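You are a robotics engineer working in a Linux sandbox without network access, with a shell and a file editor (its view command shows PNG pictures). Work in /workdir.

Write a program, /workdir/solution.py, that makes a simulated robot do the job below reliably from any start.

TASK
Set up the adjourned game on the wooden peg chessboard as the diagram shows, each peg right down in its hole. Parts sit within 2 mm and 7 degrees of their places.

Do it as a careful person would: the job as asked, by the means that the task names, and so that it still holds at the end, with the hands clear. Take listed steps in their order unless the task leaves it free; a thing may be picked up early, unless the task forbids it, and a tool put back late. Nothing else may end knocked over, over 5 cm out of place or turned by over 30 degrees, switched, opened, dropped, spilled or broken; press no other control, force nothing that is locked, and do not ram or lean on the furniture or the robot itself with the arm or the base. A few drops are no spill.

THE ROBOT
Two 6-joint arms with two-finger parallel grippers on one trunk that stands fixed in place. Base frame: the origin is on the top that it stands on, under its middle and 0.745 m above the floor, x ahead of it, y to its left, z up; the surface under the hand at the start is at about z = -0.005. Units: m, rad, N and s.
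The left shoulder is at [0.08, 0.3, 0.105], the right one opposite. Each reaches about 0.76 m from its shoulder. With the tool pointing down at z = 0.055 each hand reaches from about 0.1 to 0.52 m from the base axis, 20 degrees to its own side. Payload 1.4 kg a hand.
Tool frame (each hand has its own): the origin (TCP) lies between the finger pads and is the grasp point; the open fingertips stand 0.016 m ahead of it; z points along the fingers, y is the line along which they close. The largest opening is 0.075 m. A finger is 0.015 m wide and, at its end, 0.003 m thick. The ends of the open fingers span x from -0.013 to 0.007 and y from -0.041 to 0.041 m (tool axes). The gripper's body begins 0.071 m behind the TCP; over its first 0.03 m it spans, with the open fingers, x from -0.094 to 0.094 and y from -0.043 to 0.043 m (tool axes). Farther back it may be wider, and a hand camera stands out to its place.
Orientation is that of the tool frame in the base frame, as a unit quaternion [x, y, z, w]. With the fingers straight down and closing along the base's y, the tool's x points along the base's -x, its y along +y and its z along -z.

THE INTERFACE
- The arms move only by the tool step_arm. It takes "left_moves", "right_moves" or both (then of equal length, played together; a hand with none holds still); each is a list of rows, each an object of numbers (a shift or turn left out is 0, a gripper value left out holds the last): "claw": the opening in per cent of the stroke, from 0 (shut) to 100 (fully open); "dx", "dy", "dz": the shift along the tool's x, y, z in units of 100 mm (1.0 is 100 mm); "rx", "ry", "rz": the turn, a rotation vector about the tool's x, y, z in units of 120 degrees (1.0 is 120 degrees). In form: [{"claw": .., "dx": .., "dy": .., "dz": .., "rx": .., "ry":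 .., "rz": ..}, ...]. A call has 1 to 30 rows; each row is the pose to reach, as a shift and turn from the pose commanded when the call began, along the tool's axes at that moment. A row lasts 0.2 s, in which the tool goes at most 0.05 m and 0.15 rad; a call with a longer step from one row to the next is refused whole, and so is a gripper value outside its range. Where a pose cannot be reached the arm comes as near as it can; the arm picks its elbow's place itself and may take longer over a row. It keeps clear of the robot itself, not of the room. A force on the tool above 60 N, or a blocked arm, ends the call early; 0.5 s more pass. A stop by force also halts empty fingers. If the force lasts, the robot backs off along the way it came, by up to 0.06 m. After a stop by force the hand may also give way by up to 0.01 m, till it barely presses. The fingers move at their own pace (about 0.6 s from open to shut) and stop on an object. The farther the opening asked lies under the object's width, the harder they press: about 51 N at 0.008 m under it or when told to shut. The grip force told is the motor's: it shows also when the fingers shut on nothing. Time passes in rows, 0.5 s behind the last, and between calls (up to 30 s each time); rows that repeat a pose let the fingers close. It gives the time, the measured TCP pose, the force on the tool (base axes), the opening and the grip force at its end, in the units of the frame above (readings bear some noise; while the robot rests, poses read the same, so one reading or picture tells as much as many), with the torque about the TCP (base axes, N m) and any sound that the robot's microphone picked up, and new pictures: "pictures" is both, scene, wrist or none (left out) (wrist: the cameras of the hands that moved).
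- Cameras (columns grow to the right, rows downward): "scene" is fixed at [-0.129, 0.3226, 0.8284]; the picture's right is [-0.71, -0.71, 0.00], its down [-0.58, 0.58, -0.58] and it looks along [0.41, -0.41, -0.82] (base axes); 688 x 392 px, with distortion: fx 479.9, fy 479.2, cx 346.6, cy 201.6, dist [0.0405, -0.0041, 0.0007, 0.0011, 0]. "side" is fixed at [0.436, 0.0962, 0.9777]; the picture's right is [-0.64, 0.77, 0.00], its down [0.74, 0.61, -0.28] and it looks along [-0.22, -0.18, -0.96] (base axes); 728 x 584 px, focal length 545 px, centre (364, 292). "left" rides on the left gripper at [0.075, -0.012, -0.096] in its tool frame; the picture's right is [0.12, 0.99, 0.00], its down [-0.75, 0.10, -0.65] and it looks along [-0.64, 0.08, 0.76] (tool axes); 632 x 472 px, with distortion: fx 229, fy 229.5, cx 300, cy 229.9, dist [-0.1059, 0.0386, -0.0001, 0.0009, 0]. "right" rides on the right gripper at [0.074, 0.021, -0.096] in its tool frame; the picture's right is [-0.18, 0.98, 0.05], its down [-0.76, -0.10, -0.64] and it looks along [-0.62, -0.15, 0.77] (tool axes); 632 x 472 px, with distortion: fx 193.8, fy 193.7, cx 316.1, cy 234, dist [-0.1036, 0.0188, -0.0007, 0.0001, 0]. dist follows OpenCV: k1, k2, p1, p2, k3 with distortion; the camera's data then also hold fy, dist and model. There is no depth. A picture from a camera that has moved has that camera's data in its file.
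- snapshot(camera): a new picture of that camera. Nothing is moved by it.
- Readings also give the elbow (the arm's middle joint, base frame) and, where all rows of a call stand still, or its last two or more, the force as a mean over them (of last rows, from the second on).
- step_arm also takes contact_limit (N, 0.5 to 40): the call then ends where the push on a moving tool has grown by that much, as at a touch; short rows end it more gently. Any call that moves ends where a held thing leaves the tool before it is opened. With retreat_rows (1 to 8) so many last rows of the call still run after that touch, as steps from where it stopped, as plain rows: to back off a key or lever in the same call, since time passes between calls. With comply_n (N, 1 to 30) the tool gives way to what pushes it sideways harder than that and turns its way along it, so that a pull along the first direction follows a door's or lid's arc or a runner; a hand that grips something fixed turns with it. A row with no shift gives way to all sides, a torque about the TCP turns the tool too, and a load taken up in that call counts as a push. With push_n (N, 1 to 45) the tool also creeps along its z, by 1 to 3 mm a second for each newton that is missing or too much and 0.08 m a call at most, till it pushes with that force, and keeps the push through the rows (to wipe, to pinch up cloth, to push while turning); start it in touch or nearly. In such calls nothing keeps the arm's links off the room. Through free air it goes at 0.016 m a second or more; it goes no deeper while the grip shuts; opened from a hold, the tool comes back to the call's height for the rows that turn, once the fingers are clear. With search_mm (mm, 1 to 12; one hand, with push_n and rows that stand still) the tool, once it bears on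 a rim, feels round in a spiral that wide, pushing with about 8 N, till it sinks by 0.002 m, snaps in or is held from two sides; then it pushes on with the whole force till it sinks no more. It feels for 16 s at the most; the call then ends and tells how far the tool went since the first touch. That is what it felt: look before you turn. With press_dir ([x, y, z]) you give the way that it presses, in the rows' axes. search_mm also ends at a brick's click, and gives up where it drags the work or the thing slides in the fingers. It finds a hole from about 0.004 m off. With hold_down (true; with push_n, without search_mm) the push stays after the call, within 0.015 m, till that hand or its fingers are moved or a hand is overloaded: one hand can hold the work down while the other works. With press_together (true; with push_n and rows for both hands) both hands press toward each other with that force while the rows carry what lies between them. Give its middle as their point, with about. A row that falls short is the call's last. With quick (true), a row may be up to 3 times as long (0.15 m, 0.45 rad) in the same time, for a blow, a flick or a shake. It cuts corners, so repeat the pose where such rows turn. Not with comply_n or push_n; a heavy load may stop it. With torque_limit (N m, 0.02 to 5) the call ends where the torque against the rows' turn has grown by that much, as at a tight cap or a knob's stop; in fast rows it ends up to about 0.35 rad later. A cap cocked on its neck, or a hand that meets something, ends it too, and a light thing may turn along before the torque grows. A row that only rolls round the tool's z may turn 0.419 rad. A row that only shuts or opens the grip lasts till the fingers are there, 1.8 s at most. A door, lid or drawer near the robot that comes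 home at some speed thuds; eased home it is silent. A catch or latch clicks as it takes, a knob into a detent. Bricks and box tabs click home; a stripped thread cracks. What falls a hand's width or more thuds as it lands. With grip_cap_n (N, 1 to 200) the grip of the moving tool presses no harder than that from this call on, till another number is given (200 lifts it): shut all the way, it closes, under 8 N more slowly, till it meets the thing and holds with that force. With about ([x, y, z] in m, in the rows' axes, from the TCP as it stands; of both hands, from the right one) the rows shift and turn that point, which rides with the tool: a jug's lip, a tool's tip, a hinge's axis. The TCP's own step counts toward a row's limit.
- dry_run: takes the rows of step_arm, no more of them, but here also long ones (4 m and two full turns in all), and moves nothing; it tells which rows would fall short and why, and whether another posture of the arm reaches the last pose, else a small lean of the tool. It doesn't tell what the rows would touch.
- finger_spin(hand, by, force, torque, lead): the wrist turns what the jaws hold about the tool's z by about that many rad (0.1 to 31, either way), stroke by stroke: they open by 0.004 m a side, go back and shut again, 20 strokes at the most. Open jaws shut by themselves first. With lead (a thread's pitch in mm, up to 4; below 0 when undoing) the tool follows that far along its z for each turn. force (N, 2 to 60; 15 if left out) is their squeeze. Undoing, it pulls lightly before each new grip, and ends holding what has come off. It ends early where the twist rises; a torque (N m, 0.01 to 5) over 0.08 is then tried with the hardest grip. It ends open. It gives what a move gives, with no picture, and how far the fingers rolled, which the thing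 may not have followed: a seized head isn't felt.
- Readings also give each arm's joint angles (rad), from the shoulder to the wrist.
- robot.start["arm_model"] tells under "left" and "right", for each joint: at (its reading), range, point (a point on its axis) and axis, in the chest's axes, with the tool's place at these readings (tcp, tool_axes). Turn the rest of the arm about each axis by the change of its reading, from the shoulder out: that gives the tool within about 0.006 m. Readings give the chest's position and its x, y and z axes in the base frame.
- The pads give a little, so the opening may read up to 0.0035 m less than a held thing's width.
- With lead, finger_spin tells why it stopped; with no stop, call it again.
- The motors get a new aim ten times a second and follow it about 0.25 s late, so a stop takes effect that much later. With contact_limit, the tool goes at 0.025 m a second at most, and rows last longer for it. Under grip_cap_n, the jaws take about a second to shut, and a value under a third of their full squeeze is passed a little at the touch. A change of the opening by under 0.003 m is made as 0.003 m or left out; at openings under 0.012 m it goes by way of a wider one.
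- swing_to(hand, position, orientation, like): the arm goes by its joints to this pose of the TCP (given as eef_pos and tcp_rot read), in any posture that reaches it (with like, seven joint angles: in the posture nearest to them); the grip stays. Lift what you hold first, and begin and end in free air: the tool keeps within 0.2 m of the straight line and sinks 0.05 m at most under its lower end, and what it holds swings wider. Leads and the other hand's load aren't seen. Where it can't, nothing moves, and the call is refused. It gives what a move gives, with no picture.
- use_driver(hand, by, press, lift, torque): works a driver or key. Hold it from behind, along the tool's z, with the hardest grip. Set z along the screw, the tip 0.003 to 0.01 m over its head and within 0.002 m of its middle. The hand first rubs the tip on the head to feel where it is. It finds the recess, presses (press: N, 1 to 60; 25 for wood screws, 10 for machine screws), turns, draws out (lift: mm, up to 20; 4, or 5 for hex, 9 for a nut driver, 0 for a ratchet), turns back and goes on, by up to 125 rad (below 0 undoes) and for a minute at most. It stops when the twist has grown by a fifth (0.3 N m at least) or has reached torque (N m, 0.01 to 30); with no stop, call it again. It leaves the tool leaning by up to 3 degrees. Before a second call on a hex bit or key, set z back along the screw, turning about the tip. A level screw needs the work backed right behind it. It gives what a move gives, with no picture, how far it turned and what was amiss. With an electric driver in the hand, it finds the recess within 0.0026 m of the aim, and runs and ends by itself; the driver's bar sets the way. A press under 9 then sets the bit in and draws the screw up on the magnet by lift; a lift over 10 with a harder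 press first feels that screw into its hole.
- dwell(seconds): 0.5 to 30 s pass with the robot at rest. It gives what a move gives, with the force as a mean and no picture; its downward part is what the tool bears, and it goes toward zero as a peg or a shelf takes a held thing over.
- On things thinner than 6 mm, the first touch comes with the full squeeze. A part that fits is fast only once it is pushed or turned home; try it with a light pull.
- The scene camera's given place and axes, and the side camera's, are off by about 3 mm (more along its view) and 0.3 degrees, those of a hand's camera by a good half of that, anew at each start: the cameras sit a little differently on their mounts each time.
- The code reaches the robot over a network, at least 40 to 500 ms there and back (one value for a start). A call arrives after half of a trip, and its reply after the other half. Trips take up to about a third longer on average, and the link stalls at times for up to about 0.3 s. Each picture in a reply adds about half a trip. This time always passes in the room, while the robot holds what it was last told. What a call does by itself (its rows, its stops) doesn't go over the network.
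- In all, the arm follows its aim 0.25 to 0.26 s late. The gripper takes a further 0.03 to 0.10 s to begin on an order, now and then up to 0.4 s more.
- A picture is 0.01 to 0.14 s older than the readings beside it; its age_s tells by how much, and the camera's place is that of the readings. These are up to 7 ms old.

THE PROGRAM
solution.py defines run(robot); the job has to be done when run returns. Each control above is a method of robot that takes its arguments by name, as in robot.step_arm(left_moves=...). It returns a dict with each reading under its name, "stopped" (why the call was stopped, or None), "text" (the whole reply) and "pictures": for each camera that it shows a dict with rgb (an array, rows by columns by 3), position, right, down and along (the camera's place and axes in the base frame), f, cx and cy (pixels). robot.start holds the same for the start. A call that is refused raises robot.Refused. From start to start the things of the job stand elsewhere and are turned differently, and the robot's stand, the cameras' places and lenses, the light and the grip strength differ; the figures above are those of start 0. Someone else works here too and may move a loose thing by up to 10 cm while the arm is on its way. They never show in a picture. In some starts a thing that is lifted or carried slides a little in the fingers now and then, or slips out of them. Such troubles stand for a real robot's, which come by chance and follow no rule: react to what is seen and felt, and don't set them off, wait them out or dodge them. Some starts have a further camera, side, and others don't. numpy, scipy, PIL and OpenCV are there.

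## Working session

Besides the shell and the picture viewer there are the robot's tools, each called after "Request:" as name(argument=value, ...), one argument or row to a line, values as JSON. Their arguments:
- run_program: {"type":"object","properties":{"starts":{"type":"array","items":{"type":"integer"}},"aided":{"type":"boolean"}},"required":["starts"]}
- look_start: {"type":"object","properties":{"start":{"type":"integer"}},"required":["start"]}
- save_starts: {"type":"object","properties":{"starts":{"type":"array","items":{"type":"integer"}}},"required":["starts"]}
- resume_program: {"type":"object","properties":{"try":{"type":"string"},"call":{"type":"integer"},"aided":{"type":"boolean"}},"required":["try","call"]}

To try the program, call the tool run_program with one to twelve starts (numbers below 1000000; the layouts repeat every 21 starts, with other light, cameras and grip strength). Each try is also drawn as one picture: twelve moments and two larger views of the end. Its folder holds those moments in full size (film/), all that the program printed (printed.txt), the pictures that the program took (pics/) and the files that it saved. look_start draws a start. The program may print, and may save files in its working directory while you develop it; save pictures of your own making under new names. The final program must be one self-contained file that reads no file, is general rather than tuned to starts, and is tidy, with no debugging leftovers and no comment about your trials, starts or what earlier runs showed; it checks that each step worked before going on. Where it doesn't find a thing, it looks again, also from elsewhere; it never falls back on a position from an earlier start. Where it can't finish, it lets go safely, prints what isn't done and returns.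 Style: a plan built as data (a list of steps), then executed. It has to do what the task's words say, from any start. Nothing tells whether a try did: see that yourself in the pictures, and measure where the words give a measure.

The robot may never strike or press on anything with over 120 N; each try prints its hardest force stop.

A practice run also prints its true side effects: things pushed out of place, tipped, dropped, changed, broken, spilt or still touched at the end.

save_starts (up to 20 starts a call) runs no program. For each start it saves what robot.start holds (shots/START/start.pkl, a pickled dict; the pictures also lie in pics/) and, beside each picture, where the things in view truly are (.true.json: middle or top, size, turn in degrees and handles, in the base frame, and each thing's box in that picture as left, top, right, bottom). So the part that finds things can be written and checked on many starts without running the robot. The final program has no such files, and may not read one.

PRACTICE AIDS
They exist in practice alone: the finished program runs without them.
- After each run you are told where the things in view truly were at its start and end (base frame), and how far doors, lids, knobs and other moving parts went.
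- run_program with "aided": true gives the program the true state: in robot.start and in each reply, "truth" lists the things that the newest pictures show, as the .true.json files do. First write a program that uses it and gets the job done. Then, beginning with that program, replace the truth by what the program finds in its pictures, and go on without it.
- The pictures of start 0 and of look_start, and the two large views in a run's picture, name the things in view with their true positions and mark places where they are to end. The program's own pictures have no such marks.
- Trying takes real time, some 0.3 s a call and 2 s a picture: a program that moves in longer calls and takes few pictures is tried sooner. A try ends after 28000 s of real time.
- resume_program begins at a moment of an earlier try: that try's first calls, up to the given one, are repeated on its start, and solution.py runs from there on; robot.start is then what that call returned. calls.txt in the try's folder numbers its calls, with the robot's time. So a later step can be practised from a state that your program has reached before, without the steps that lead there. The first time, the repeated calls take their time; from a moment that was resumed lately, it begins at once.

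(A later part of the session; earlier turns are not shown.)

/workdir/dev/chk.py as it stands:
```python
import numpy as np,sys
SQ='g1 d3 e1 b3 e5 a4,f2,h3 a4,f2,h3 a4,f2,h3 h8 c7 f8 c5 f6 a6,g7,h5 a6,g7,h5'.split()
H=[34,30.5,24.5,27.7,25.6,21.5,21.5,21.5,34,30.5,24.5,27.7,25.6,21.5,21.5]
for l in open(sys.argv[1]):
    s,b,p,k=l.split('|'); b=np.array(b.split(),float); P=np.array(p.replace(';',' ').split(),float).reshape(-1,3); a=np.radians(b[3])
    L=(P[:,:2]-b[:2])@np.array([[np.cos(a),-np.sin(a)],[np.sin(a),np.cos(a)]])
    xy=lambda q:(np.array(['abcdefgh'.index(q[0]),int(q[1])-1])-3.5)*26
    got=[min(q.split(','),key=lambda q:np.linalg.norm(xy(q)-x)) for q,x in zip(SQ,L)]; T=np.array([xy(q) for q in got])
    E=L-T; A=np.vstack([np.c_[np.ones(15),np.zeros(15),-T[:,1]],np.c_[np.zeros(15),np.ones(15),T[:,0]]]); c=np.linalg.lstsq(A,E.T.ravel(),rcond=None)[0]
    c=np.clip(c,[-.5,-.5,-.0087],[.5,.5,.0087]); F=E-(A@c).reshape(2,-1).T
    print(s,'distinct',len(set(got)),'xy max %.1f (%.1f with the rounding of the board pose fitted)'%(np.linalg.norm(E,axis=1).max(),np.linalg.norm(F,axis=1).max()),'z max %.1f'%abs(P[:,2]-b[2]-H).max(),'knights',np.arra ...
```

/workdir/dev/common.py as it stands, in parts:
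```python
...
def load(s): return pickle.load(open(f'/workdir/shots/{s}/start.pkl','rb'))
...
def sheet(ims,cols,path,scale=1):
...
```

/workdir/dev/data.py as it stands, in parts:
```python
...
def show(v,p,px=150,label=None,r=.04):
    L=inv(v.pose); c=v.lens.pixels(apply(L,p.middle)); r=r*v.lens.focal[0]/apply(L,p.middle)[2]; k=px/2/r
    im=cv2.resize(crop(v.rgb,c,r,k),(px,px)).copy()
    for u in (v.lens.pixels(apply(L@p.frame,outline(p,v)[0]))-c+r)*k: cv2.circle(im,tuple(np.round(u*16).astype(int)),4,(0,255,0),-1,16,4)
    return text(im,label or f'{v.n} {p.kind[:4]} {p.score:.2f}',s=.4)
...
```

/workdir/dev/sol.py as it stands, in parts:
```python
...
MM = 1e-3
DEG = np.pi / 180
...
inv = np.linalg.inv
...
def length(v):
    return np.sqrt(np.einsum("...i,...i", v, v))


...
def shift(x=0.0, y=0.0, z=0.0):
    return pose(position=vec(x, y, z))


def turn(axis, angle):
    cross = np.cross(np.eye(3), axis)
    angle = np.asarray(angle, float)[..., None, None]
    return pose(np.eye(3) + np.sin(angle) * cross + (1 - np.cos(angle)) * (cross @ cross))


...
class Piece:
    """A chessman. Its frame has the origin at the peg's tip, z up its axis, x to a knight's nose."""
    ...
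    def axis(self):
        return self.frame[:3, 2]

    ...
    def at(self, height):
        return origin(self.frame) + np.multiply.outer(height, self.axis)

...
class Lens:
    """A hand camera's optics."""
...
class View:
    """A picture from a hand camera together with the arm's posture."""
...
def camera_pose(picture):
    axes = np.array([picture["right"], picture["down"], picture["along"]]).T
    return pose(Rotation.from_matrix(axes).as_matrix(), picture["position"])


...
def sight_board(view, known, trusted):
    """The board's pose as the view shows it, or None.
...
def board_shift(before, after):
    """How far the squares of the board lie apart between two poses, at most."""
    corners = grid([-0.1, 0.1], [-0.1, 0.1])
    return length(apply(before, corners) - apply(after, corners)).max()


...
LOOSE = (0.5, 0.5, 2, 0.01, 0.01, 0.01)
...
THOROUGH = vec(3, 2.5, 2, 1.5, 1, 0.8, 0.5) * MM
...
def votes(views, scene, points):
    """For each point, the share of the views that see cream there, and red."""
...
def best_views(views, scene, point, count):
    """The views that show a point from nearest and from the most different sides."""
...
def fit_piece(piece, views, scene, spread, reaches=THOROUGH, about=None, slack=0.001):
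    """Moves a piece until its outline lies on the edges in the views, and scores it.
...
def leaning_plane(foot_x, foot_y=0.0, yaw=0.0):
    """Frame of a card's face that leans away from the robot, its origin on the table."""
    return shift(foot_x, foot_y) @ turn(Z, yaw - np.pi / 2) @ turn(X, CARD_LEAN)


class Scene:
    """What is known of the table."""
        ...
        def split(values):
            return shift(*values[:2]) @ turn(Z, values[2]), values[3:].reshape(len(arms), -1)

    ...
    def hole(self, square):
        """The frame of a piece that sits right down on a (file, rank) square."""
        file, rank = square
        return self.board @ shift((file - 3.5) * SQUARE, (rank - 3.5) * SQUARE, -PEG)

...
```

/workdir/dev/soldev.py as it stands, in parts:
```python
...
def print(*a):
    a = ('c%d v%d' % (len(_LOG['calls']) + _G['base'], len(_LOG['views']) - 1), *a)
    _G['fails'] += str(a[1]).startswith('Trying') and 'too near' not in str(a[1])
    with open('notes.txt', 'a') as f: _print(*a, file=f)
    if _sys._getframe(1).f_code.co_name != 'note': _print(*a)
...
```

View /workdir/v/a.png

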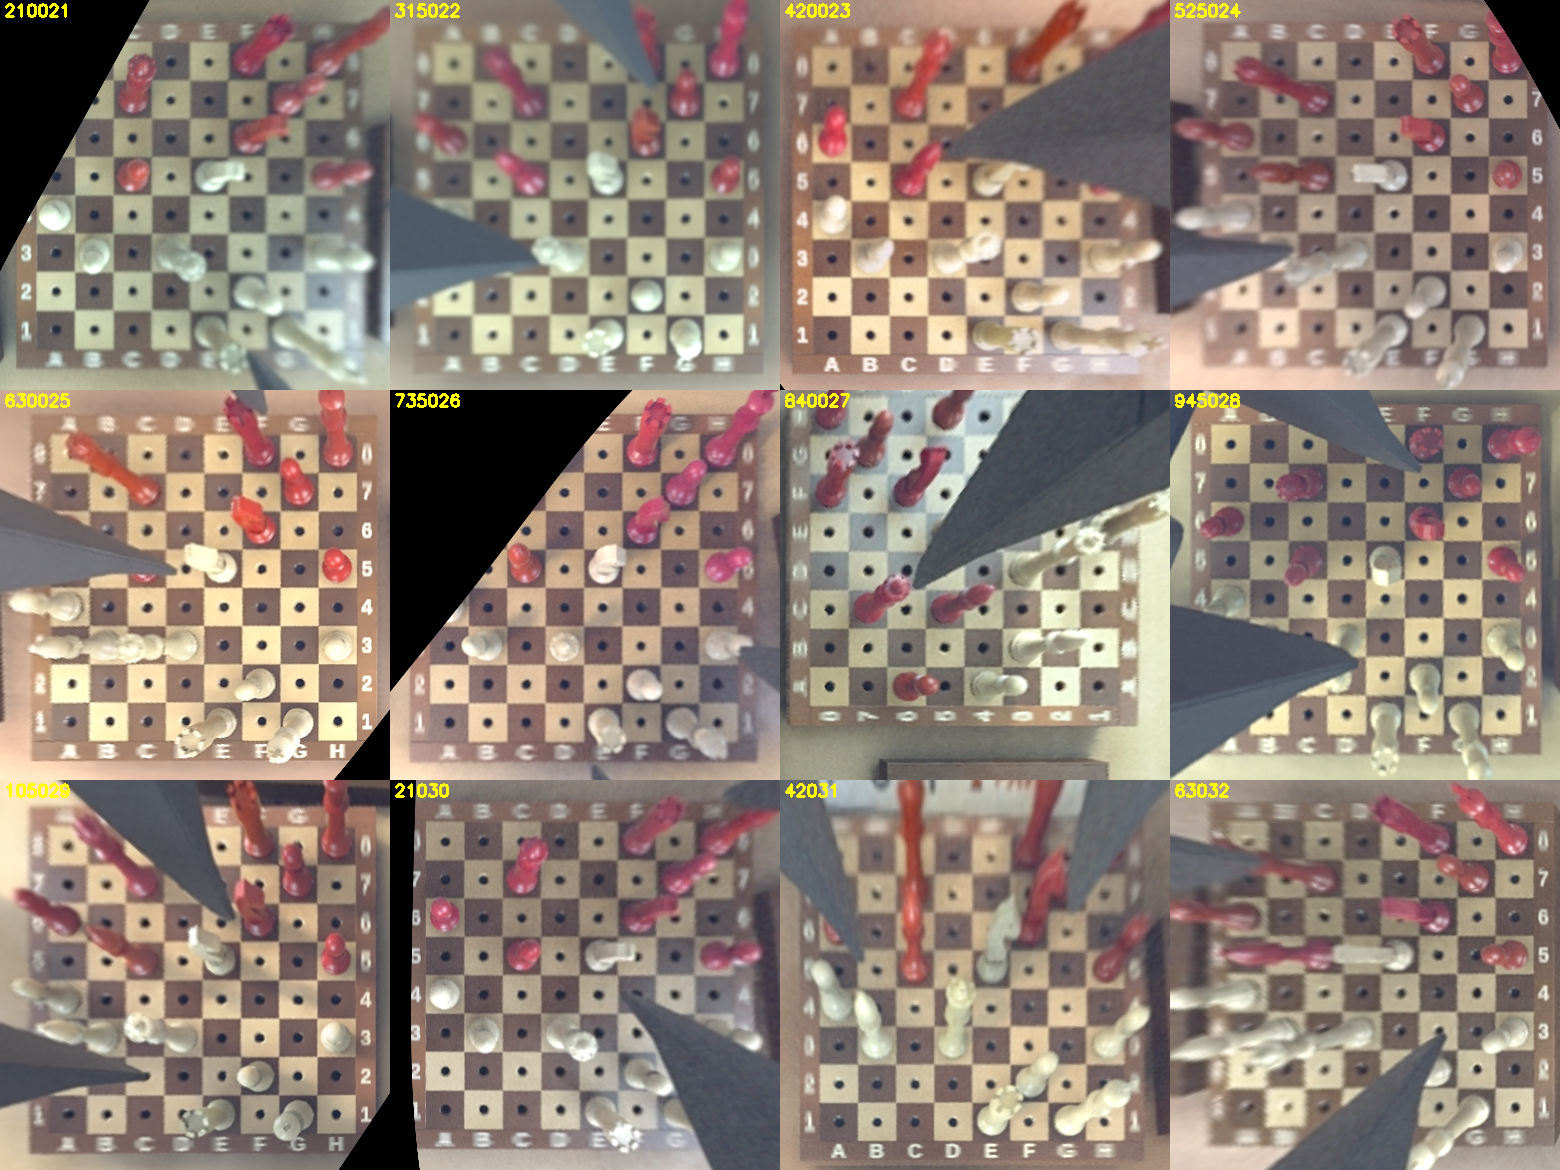

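```bash
cd /workdir; cat > dev/pawn.py <<'E'
"measures the red pawns in the last hand pictures, from a start 3 mm too high and tilted"
import glob,json,sys,os,types
from common import sheet
from data import show
from sol import *
I=[]
for l in open(f'end{sys.argv[1]}.txt'):
    s,b=l.split('|')[:2]; b=np.array(b.split(),float); B=shift(*b[:2]*MM,.022)@turn(Z,b[3]*DEG)
    sc=Scene(); sc.board=B; sc.card=leaning_plane(.7); V=[]
    for f in sorted(glob.glob(f'/workdir/runs/{sys.argv[1]}_start{s}/pics/*.png'),key=lambda f:int(os.path.basename(f).split('_')[0]))[-10:]:
        p=json.load(open(f[:-4]+'.json')); p['rgb']=cv2.imread(f)[...,::-1].copy()
        v=View.__new__(View); v.lens=Lens(p); v.rgb=p['rgb']; v.pose=camera_pose(p); v.free=np.ones(v.lens.shape,'u1'); v.arm=types.SimpleNamespace(scene=sc)
        T=sight_board(v,B,False)
        if T is None or board_shift(T,B)>.04: continue
        v.pose=B@inv(T)@v.pose; V.append(v)
    out=[]
    for n,sq in dict(a6=(0,5),g7=(6,6),h5=(7,4)).items():
        h=sc.hole(sq); p=Piece('red','pawn',h@shift(z=.003)@turn(X,4*DEG))
        N=best_views([v for v in V if votes([v],sc,p.at(np.array([.012,.02,.03])))[:,1].min()>.5],sc,p.middle,6)
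        f=fit_piece(p,N,sc,LOOSE,np.r_[THOROUGH[:2],THOROUGH],slack=2e-4); out.append('%s %dv %.1fmm %.0fdeg'%(n,len(N),length(f.middle-Piece('red','pawn',h).middle)/MM,np.degrees(np.arccos(f.axis[2]))))
        I.append(show(N[0],Piece('red','pawn',h),100,f'{s} {n}',.028))
    print(s,' | '.join(out))
sheet(I,9,'../v/a.png')
E
cd dev; python pawn.py 026; cmp final_v1.py ../solution.py; python -c "print([s%21 for s in [126033,231034,336035,441036,546037,651038,756039,861040,966041]])"
```

```text
210021 a6 3v 0.3mm 1deg | g7 1v 1.0mm 2deg | h5 5v 0.6mm 1deg
315022 a6 6v 0.6mm 0deg | g7 5v 0.3mm 0deg | h5 5v 0.8mm 1deg
420023 a6 5v 0.3mm 2deg | g7 3v 0.1mm 1deg | h5 4v 1.0mm 2deg
525024 a6 6v 0.3mm 1deg | g7 1v 11.8mm 21deg | h5 4v 0.5mm 2deg
630025 a6 6v 0.5mm 1deg | g7 5v 0.3mm 1deg | h5 5v 0.3mm 1deg
735026 a6 5v 0.7mm 1deg | g7 4v 0.9mm 1deg | h5 6v 0.3mm 1deg
840027 a6 4v 0.4mm 1deg | g7 2v 0.9mm 2deg | h5 4v 0.3mm 1deg
945028 a6 3v 0.8mm 2deg | g7 3v 0.5mm 2deg | h5 4v 0.7mm 1deg
105029 a6 4v 0.8mm 1deg | g7 4v 0.5mm 1deg | h5 6v 0.6mm 1deg
21030 a6 5v 0.2mm 0deg | g7 5v 0.5mm 1deg | h5 5v 0.7mm 2deg
42031 a6 4v 0.7mm 1deg | g7 3v 0.6mm 1deg | h5 6v 0.3mm 0deg
63032 a6 5v 0.7mm 2deg | g7 2v 0.5mm 2deg | h5 4v 0.6mm 1deg
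[12, 13, 14, 15, 16, 17, 18, 19, 20]
```

View /workdir/v/a.png

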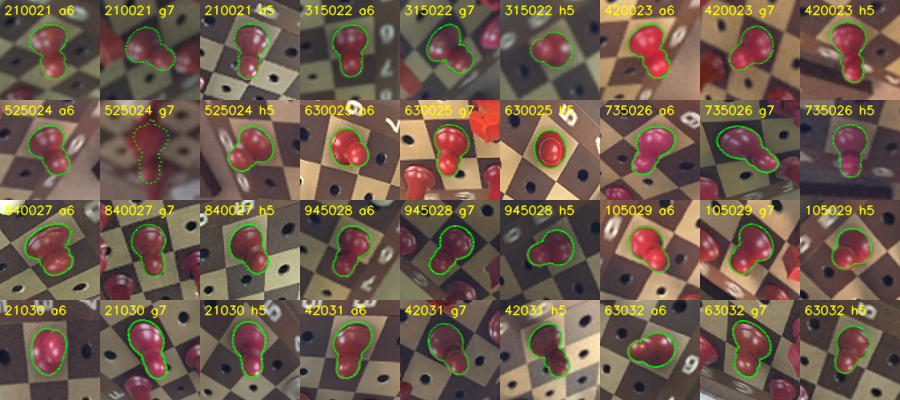

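Request:
run_program(
  starts=[126033,231034,336035,441036,546037,651038,756039,861040,966041],
)

```text
start 126033: the program ran to its end; ended at 4095 s after 2086 calls; force stops 0; side effects: pc cream queen on the floor; picture: runs/027_start126033/film.png
truly, at the start (base frame, m): wooden peg chessboard middle [0.344, 0.005, 0.008], turned -91.0 degrees; cream peg king middle [0.127, 0.227, 0.005], turned 151.0 degrees; cream peg queen middle [0.434, 0.16, 0.005], turned -21.0 degrees; cream peg rook middle [0.093, 0.104, 0.019], turned -59.0 degrees; cream peg bishop middle [0.48, 0.248, 0.022], turned -173.0 degrees; cream peg knight middle [0.427, 0.244, 0.02], turned 37.0 degrees; cream peg pawn middle [0.2, 0.223, 0.016], turned 11.0 degrees; cream peg pawn middle [0.143, 0.024, 0.016], turned 18.0 degrees; cream peg pawn middle [0.183, -0.112, 0.016], turned -24.0 degrees; red peg king middle [0.271, -0.285, 0.005], turned 87.0 degrees; red peg queen middle [0.467, -0.213, 0.005], turned -132.0 degrees; red peg rook middle [0.394, -0.337, 0.019], turned 28.0 degrees; red peg bishop middle [0.137, -0.13, 0.022], turned -77.0 degrees; red peg knight middle [0.427, -0.139, 0.02], turned 156.0 degrees; red peg pawn middle [0.16, -0.18, 0.016], turned 62.0 degrees; red peg pawn middle [0.363, -0.276, 0.016], turned 127.0 degrees
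truly, at the end (base frame, m): wooden peg chessboard middle [0.344, 0.005, 0.008], turned -91.0 degrees; cream peg king middle [0.253, -0.059, 0.042], turned 31.0 degrees; cream peg queen middle [0.237, -0.246, -0.735], turned -150.0 degrees; cream peg rook middle [0.253, -0.007, 0.032], turned -119.0 degrees; cream peg bishop middle [0.306, 0.071, 0.035], turned 140.0 degrees; cream peg knight middle [0.357, -0.008, 0.033], turned -90.0 degrees; cream peg pawn middle [0.332, 0.096, 0.029], turned 129.0 degrees; cream peg pawn middle [0.279, -0.033, 0.029], turned 141.0 degrees; cream peg pawn middle [0.304, -0.086, 0.029], turned -96.0 degrees; red peg king middle [0.434, -0.087, 0.042], turned -97.0 degrees; red peg queen middle [0.41, 0.043, 0.038], turned 32.0 degrees; red peg rook middle [0.435, -0.035, 0.032], turned 27.0 degrees; red peg bishop middle [0.358, 0.044, 0.035], turned -44.0 degrees; red peg knight middle [0.383, -0.034, 0.033], turned -91.0 degrees; red peg pawn middle [0.356, -0.086, 0.029], turned -18.0 degrees; red peg pawn middle [0.408, -0.061, 0.029], turned 54.0 degrees
Trying anew: the cream pawn does not show where it was
Trying anew: the cream queen slipped from the fingers
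Leaving out a viewpoint: the left hand came too near the robot
Not done: cream queen on d3

start 231034: the program ran to its end; ended at 3116 s after 1817 calls; force stops 0; side effects: none; picture: runs/027_start231034/film.png
truly, at the start (base frame, m): wooden peg chessboard middle [0.338, -0.057, 0.004], turned -91.0 degrees; cream peg king middle [0.314, 0.075, 0.013], turned -16.0 degrees; cream peg queen middle [0.169, -0.012, 0.001], turned -11.0 degrees; cream peg rook middle [0.122, -0.061, 0.015], turned 46.0 degrees; cream peg bishop middle [0.513, 0.168, 0.019], turned -102.0 degrees; cream peg knight middle [0.47, 0.187, 0.017], turned 98.0 degrees; cream peg pawn middle [0.209, 0.116, 0.012], turned -51.0 degrees; cream peg pawn middle [0.197, 0.205, 0.012], turned -129.0 degrees; cream peg pawn middle [0.142, 0.083, 0.012], turned 62.0 degrees; red peg king middle [0.295, -0.357, 0.001], turned -67.0 degrees; red peg queen middle [0.26, -0.304, 0.001], turned -57.0 degrees; red peg rook middle [0.491, -0.162, 0.015], turned -180.0 degrees; red peg bishop middle [0.429, -0.324, 0.019], turned -5.0 degrees; red peg knight middle [0.089, -0.119, 0.017], turned 48.0 degrees; red peg pawn middle [0.463, -0.253, 0.012], turned -151.0 degrees; red peg pawn middle [0.487, -0.3, 0.012], turned 136.0 degrees
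truly, at the end (base frame, m): wooden peg chessboard middle [0.338, -0.057, 0.004], turned -91.0 degrees; cream peg king middle [0.246, -0.12, 0.038], turned 31.0 degrees; cream peg queen middle [0.299, -0.043, 0.034], turned 65.0 degrees; cream peg rook middle [0.247, -0.068, 0.028], turned 106.0 degrees; cream peg bishop middle [0.3, 0.009, 0.032], turned -76.0 degrees; cream peg knight middle [0.35, -0.07, 0.03], turned -90.0 degrees; cream peg pawn middle [0.272, -0.094, 0.025], turned -35.0 degrees; cream peg pawn middle [0.326, 0.035, 0.025], turned 178.0 degrees; cream peg pawn middle [0.297, -0.147, 0.025], turned 72.0 degrees; red peg king middle [0.427, -0.149, 0.038], turned 170.0 degrees; red peg queen middle [0.404, -0.019, 0.034], turned 111.0 degrees; red peg rook middle [0.428, -0.097, 0.028], turned -166.0 degrees; red peg bishop middle [0.351, -0.018, 0.032], turned 21.0 degrees; red peg knight middle [0.376, -0.096, 0.03], turned -91.0 degrees; red peg pawn middle [0.378, 0.034, 0.025], turned -110.0 degrees; red peg pawn middle [0.402, -0.122, 0.025], turned 162.0 degrees
Trying anew: the cream knight slipped from the fingers
Trying anew: the cream knight does not show where it was
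Trying anew: the cream knight slipped from the fingers
Trying anew: the cream knight cannot be put down as it is held
The position is set up

start 336035: the program ran to its end; ended at 1580 s after 1110 calls; force stops 0; side effects: none; picture: runs/027_start336035/film.png
truly, at the start (base frame, m): wooden peg chessboard middle [0.333, -0.18, 0.003], turned -82.0 degrees; cream peg king middle [0.317, 0.08, 0.001], turned -82.0 degrees; cream peg queen middle [0.08, -0.071, 0.001], turned -147.0 degrees; cream peg rook middle [0.481, 0.11, 0.015], turned 118.0 degrees; cream peg bishop middle [0.435, 0.005, 0.018], turned -147.0 degrees; cream peg knight middle [0.149, -0.138, 0.016], turned 169.0 degrees; cream peg pawn middle [0.058, -0.133, 0.012], turned 6.0 degrees; cream peg pawn middle [0.172, 0.005, 0.012], turned 71.0 degrees; cream peg pawn middle [0.152, 0.063, 0.012], turned -20.0 degrees; red peg king middle [0.163, -0.485, 0.001], turned -125.0 degrees; red peg queen middle [0.162, -0.301, 0.001], turned 152.0 degrees; red peg rook middle [0.402, -0.322, 0.015], turned 37.0 degrees; red peg bishop middle [0.27, -0.528, 0.018], turned -72.0 degrees; red peg knight middle [0.463, -0.42, 0.016], turned 89.0 degrees; red peg pawn middle [0.246, -0.475, 0.012], turned -10.0 degrees; red peg pawn middle [0.451, -0.317, 0.012], turned 48.0 degrees
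truly, at the end (base frame, m): wooden peg chessboard middle [0.333, -0.18, 0.003], turned -82.0 degrees; cream peg king middle [0.252, -0.257, 0.037], turned -147.0 degrees; cream peg queen middle [0.293, -0.172, 0.034], turned -1.0 degrees; cream peg rook middle [0.245, -0.205, 0.028], turned 4.0 degrees; cream peg bishop middle [0.285, -0.121, 0.031], turned -108.0 degrees; cream peg knight middle [0.348, -0.191, 0.029], turned -82.0 degrees; cream peg pawn middle [0.307, -0.276, 0.025], turned 42.0 degrees; cream peg pawn middle [0.274, -0.228, 0.025], turned -154.0 degrees; cream peg pawn middle [0.307, -0.091, 0.025], turned 4.0 degrees; red peg king middle [0.436, -0.258, 0.037], turned 163.0 degrees; red peg queen middle [0.392, -0.132, 0.034], turned 96.0 degrees; red peg rook middle [0.428, -0.206, 0.028], turned 43.0 degrees; red peg bishop middle [0.341, -0.139, 0.031], turned 36.0 degrees; red peg knight middle [0.377, -0.213, 0.029], turned -82.0 degrees; red peg pawn middle [0.406, -0.235, 0.025], turned 24.0 degrees; red peg pawn middle [0.359, -0.084, 0.025], turned 97.0 degrees
The position is set up

start 441036: the program ran to its end; ended at 1554 s after 1113 calls; force stops 0; side effects: none; picture: runs/027_start441036/film.png
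truly, at the start (base frame, m): wooden peg chessboard middle [0.33, -0.041, 0.008], turned -85.0 degrees; cream peg king middle [0.202, 0.126, 0.005], turned 14.0 degrees; cream peg queen middle [0.402, 0.127, 0.006], turned 152.0 degrees; cream peg rook middle [0.443, 0.234, 0.02], turned -21.0 degrees; cream peg bishop middle [0.151, 0.138, 0.023], turned -49.0 degrees; cream peg knight middle [0.322, 0.215, 0.021], turned 153.0 degrees; cream peg pawn middle [0.363, 0.26, 0.017], turned -112.0 degrees; cream peg pawn middle [0.449, 0.137, 0.017], turned 104.0 degrees; cream peg pawn middle [0.156, -0.02, 0.017], turned -73.0 degrees; red peg king middle [0.464, -0.199, 0.005], turned 11.0 degrees; red peg queen middle [0.228, -0.254, 0.006], turned 51.0 degrees; red peg rook middle [0.509, -0.258, 0.02], turned 101.0 degrees; red peg bishop middle [0.155, -0.117, 0.023], turned -31.0 degrees; red peg knight middle [0.218, -0.301, 0.021], turned -95.0 degrees; red peg pawn middle [0.108, -0.083, 0.017], turned 101.0 degrees; red peg pawn middle [0.355, -0.335, 0.017], turned 19.0 degrees
truly, at the end (base frame, m): wooden peg chessboard middle [0.33, -0.041, 0.008], turned -85.0 degrees; cream peg king middle [0.245, -0.114, 0.042], turned 36.0 degrees; cream peg queen middle [0.29, -0.031, 0.039], turned 43.0 degrees; cream peg rook middle [0.24, -0.062, 0.033], turned 27.0 degrees; cream peg bishop middle [0.285, 0.021, 0.036], turned -61.0 degrees; cream peg knight middle [0.344, -0.053, 0.034], turned -85.0 degrees; cream peg pawn middle [0.309, 0.048, 0.03], turned 137.0 degrees; cream peg pawn middle [0.268, -0.085, 0.03], turned 40.0 degrees; cream peg pawn middle [0.298, -0.135, 0.03], turned -108.0 degrees; red peg king middle [0.428, -0.124, 0.042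], turned 15.0 degrees; red peg queen middle [0.392, 0.003, 0.039], turned 6.0 degrees; red peg rook middle [0.424, -0.073, 0.033], turned -162.0 degrees; red peg bishop middle [0.339, -0.001, 0.036], turned 29.0 degrees; red peg knight middle [0.372, -0.077, 0.034], turned -86.0 degrees; red peg pawn middle [0.361, 0.052, 0.03], turned 148.0 degrees; red peg pawn middle [0.35, -0.131, 0.03], turned 83.0 degrees
Trying anew: the cream pawn slipped from the fingers
The position is set up

start 546037: the program ran to its end; ended at 1484 s after 1100 calls; force stops 0; side effects: none; picture: runs/027_start546037/film.png
truly, at the start (base frame, m): wooden peg chessboard middle [0.309, -0.063, 0.009], turned -94.0 degrees; cream peg king middle [0.117, 0.062, 0.006], turned 41.0 degrees; cream peg queen middle [0.24, 0.189, 0.006], turned 89.0 degrees; cream peg rook middle [0.304, 0.196, 0.02], turned -120.0 degrees; cream peg bishop middle [0.195, 0.101, 0.024], turned -157.0 degrees; cream peg knight middle [0.43, 0.179, 0.022], turned -129.0 degrees; cream peg pawn middle [0.066, 0.132, 0.017], turned 1.0 degrees; cream peg pawn middle [0.112, -0.033, 0.017], turned 39.0 degrees; cream peg pawn middle [0.054, 0.077, 0.017], turned 167.0 degrees; red peg king middle [0.14, -0.204, 0.006], turned 92.0 degrees; red peg queen middle [0.152, -0.326, 0.006], turned -114.0 degrees; red peg rook middle [0.1, -0.147, 0.02], turned 161.0 degrees; red peg bishop middle [0.144, -0.161, 0.024], turned 1.0 degrees; red peg knight middle [0.529, -0.232, 0.022], turned 85.0 degrees; red peg pawn middle [0.352, -0.367, 0.017], turned -2.0 degrees; red peg pawn middle [0.282, -0.374, 0.017], turned 42.0 degrees
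truly, at the end (base frame, m): wooden peg chessboard middle [0.309, -0.063, 0.009], turned -94.0 degrees; cream peg king middle [0.215, -0.122, 0.043], turned 32.0 degrees; cream peg queen middle [0.271, -0.047, 0.04], turned 14.0 degrees; cream peg rook middle [0.218, -0.07, 0.033], turned -55.0 degrees; cream peg bishop middle [0.275, 0.005, 0.037], turned -156.0 degrees; cream peg knight middle [0.322, -0.077, 0.035], turned -93.0 degrees; cream peg pawn middle [0.303, 0.029, 0.03], turned 21.0 degrees; cream peg pawn middle [0.265, -0.151, 0.03], turned -76.0 degrees; cream peg pawn middle [0.242, -0.098, 0.03], turned 78.0 degrees; red peg king middle [0.394, -0.16, 0.043], turned 144.0 degrees; red peg queen middle [0.377, -0.028, 0.04], turned 132.0 degrees; red peg rook middle [0.398, -0.108, 0.033], turned -173.0 degrees; red peg bishop middle [0.325, -0.025, 0.037], turned -90.0 degrees; red peg knight middle [0.346, -0.105, 0.035], turned -95.0 degrees; red peg pawn middle [0.37, -0.132, 0.03], turned 141.0 degrees; red peg pawn middle [0.317, -0.154, 0.03], turned -53.0 degrees
Trying anew: the red pawn does not show where it was
The position is set up

start 651038: the program ran to its end; ended at 1836 s after 1236 calls; force stops 0; side effects: none; picture: runs/027_start651038/film.png
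truly, at the start (base frame, m): wooden peg chessboard middle [0.312, -0.02, 0.006], turned -95.0 degrees; cream peg king middle [0.14, -0.002, 0.003], turned -144.0 degrees; cream peg queen middle [0.216, 0.26, 0.003], turned -162.0 degrees; cream peg rook middle [0.5, 0.238, 0.017], turned 1.0 degrees; cream peg bishop middle [0.084, 0.14, 0.021], turned -47.0 degrees; cream peg knight middle [0.285, 0.245, 0.019], turned -165.0 degrees; cream peg pawn middle [0.356, 0.114, 0.006], turned 46.0 degrees; cream peg pawn middle [0.086, 0.095, 0.014], turned 37.0 degrees; cream peg pawn middle [0.327, 0.253, 0.014], turned 62.0 degrees; red peg king middle [0.424, -0.339, 0.003], turned 40.0 degrees; red peg queen middle [0.116, -0.178, 0.003], turned -47.0 degrees; red peg rook middle [0.407, -0.238, 0.017], turned 60.0 degrees; red peg bishop middle [0.085, 0.017, 0.021], turned -56.0 degrees; red peg knight middle [0.234, -0.336, 0.019], turned 167.0 degrees; red peg pawn middle [0.345, -0.156, 0.009], turned -145.0 degrees; red peg pawn middle [0.274, -0.304, 0.014], turned 162.0 degrees
truly, at the end (base frame, m): wooden peg chessboard middle [0.312, -0.02, 0.006], turned -95.0 degrees; cream peg king middle [0.216, -0.077, 0.04], turned 167.0 degrees; cream peg queen middle [0.274, -0.003, 0.037], turned 24.0 degrees; cream peg rook middle [0.221, -0.025, 0.03], turned -112.0 degrees; cream peg bishop middle [0.279, 0.048, 0.034], turned -81.0 degrees; cream peg knight middle [0.324, -0.033, 0.032], turned -94.0 degrees; cream peg pawn middle [0.266, -0.107, 0.027], turned -114.0 degrees; cream peg pawn middle [0.244, -0.053, 0.027], turned 42.0 degrees; cream peg pawn middle [0.307, 0.072, 0.027], turned 33.0 degrees; red peg king middle [0.396, -0.118, 0.04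], turned 148.0 degrees; red peg queen middle [0.381, 0.014, 0.037], turned -175.0 degrees; red peg rook middle [0.4, -0.066, 0.03], turned 89.0 degrees; red peg bishop middle [0.328, 0.019, 0.034], turned -19.0 degrees; red peg knight middle [0.348, -0.061, 0.032], turned -94.0 degrees; red peg pawn middle [0.358, 0.068, 0.027], turned 31.0 degrees; red peg pawn middle [0.372, -0.09, 0.027], turned 167.0 degrees
The position is set up

start 756039: the program ran to its end; ended at 1880 s after 1155 calls; force stops 0; side effects: none; picture: runs/027_start756039/film.png
truly, at the start (base frame, m): wooden peg chessboard middle [0.336, -0.082, 0.003], turned -87.0 degrees; cream peg king middle [0.184, 0.128, 0.0], turned -62.0 degrees; cream peg queen middle [0.465, 0.222, 0.001], turned 42.0 degrees; cream peg rook middle [0.097, 0.052, 0.015], turned -33.0 degrees; cream peg bishop middle [0.13, 0.165, 0.018], turned 62.0 degrees; cream peg knight middle [0.496, 0.109, 0.016], turned -174.0 degrees; cream peg pawn middle [0.168, 0.044, 0.012], turned 38.0 degrees; cream peg pawn middle [0.356, 0.17, 0.012], turned 62.0 degrees; cream peg pawn middle [0.443, 0.087, 0.012], turned -24.0 degrees; red peg king middle [0.322, -0.231, 0.0], turned -93.0 degrees; red peg queen middle [0.145, -0.345, 0.001], turned -33.0 degrees; red peg rook middle [0.203, -0.401, 0.015], turned 124.0 degrees; red peg bishop middle [0.298, -0.405, 0.018], turned -24.0 degrees; red peg knight middle [0.346, -0.39, 0.016], turned 59.0 degrees; red peg pawn middle [0.433, -0.252, 0.012], turned 127.0 degrees; red peg pawn middle [0.441, -0.34, 0.012], turned 67.0 degrees
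truly, at the end (base frame, m): wooden peg chessboard middle [0.336, -0.082, 0.003], turned -87.0 degrees; cream peg king middle [0.249, -0.152, 0.037], turned 33.0 degrees; cream peg queen middle [0.296, -0.071, 0.034], turned 30.0 degrees; cream peg rook middle [0.246, -0.1, 0.028], turned 84.0 degrees; cream peg bishop middle [0.293, -0.02, 0.031], turned 33.0 degrees; cream peg knight middle [0.35, -0.095, 0.029], turned -87.0 degrees; cream peg pawn middle [0.273, -0.125, 0.025], turned 165.0 degrees; cream peg pawn middle [0.318, 0.008, 0.025], turned 134.0 degrees; cream peg pawn middle [0.302, -0.176, 0.025], turned -60.0 degrees; red peg king middle [0.432, -0.168, 0.037], turned 71.0 degrees; red peg queen middle [0.399, -0.04, 0.034], turned 147.0 degrees; red peg rook middle [0.429, -0.116, 0.028], turned -119.0 degrees; red peg bishop middle [0.347, -0.043, 0.031], turned 54.0 degrees; red peg knight middle [0.377, -0.119, 0.029], turned -87.0 degrees; red peg pawn middle [0.405, -0.144, 0.025], turned 139.0 degrees; red peg pawn middle [0.354, -0.173, 0.025], turned 167.0 degrees
Trying anew: the red bishop slipped from the fingers
The position is set up

start 861040: the program ran to its end; ended at 1762 s after 1142 calls; force stops 0; side effects: none; picture: runs/027_start861040/film.png
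truly, at the start (base frame, m): wooden peg chessboard middle [0.318, -0.014, 0.005], turned -94.0 degrees; cream peg king middle [0.533, 0.234, 0.002], turned 108.0 degrees; cream peg queen middle [0.055, 0.169, 0.002], turned -80.0 degrees; cream peg rook middle [0.26, 0.241, 0.016], turned -21.0 degrees; cream peg bishop middle [0.109, 0.005, 0.019], turned -71.0 degrees; cream peg knight middle [0.443, 0.133, 0.017], turned -36.0 degrees; cream peg pawn middle [0.46, 0.274, 0.013], turned 94.0 degrees; cream peg pawn middle [0.136, 0.068, 0.013], turned 0.0 degrees; cream peg pawn middle [0.119, 0.118, 0.013], turned -78.0 degrees; red peg king middle [0.4, -0.183, 0.002], turned 165.0 degrees; red peg queen middle [0.108, -0.152, 0.002], turned -77.0 degrees; red peg rook middle [0.342, -0.349, 0.016], turned 96.0 degrees; red peg bishop middle [0.215, -0.275, 0.019], turned 150.0 degrees; red peg knight middle [0.416, -0.246, 0.017], turned 96.0 degrees; red peg pawn middle [0.137, -0.045, 0.013], turned -122.0 degrees; red peg pawn middle [0.137, -0.21, 0.013], turned -111.0 degrees
truly, at the end (base frame, m): wooden peg chessboard middle [0.318, -0.014, 0.005], turned -94.0 degrees; cream peg king middle [0.222, -0.072, 0.039], turned 84.0 degrees; cream peg queen middle [0.28, 0.002, 0.035], turned 55.0 degrees; cream peg rook middle [0.226, -0.021, 0.029], turned 42.0 degrees; cream peg bishop middle [0.283, 0.053, 0.032], turned -137.0 degrees; cream peg knight middle [0.33, -0.028, 0.03], turned -94.0 degrees; cream peg pawn middle [0.311, 0.078, 0.026], turned 56.0 degrees; cream peg pawn middle [0.273, -0.102, 0.026], turned 12.0 degrees; cream peg pawn middle [0.25, -0.049, 0.026], turned -23.0 degrees; red peg king middle [0.403, -0.111, 0.039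], turned 115.0 degrees; red peg queen middle [0.385, 0.02, 0.035], turned 8.0 degrees; red peg rook middle [0.406, -0.059, 0.029], turned 127.0 degrees; red peg bishop middle [0.333, 0.024, 0.032], turned -107.0 degrees; red peg knight middle [0.354, -0.055, 0.03], turned -94.0 degrees; red peg pawn middle [0.363, 0.074, 0.026], turned -32.0 degrees; red peg pawn middle [0.325, -0.106, 0.026], turned -30.0 degrees
Trying anew: the red queen slipped from the fingers
Trying anew: the red queen slipped from the fingers
Trying anew: the left hand would come too near the robot
The position is set up

start 966041: the program ran to its end; ended at 1875 s after 1302 calls; force stops 0; side effects: none; picture: runs/027_start966041/film.png
truly, at the start (base frame, m): wooden peg chessboard middle [0.343, -0.096, 0.01], turned -97.0 degrees; cream peg king middle [0.13, 0.182, 0.008], turned -116.0 degrees; cream peg queen middle [0.237, 0.16, 0.008], turned 156.0 degrees; cream peg rook middle [0.456, 0.116, 0.022], turned 65.0 degrees; cream peg bishop middle [0.175, -0.174, 0.025], turned -50.0 degrees; cream peg knight middle [0.372, 0.182, 0.007], turned 145.0 degrees; cream peg pawn middle [0.168, 0.043, 0.019], turned -99.0 degrees; cream peg pawn middle [0.183, 0.119, 0.019], turned 107.0 degrees; cream peg pawn middle [0.167, -0.036, 0.019], turned 96.0 degrees; red peg king middle [0.457, -0.424, 0.008], turned -164.0 degrees; red peg queen middle [0.166, -0.381, 0.008], turned -126.0 degrees; red peg rook middle [0.195, -0.246, 0.022], turned 162.0 degrees; red peg bishop middle [0.424, -0.273, 0.025], turned 98.0 degrees; red peg knight middle [0.386, -0.36, 0.007], turned -10.0 degrees; red peg pawn middle [0.187, -0.315, 0.019], turned 142.0 degrees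; red peg pawn middle [0.461, -0.328, 0.019], turned -38.0 degrees
truly, at the end (base frame, m): wooden peg chessboard middle [0.343, -0.096, 0.01], turned -97.0 degrees; cream peg king middle [0.246, -0.15, 0.044], turned 151.0 degrees; cream peg queen middle [0.306, -0.078, 0.041], turned 22.0 degrees; cream peg rook middle [0.252, -0.098, 0.035], turned 24.0 degrees; cream peg bishop middle [0.312, -0.027, 0.038], turned -30.0 degrees; cream peg knight middle [0.355, -0.11, 0.036], turned -97.0 degrees; cream peg pawn middle [0.274, -0.127, 0.032], turned -85.0 degrees; cream peg pawn middle [0.341, -0.004, 0.032], turned 172.0 degrees; cream peg pawn middle [0.294, -0.182, 0.032], turned 4.0 degrees; red peg king middle [0.423, -0.197, 0.044], turned 116.0 degrees; red peg queen middle [0.413, -0.065, 0.041], turned 87.0 degrees; red peg rook middle [0.429, -0.146, 0.035], turned -161.0 degrees; red peg bishop middle [0.361, -0.059, 0.038], turned 123.0 degrees; red peg knight middle [0.378, -0.139, 0.036], turned -97.0 degrees; red peg pawn middle [0.393, -0.011, 0.032], turned -125.0 degrees; red peg pawn middle [0.4, -0.169, 0.032], turned -13.0 degrees
The position is set up
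```

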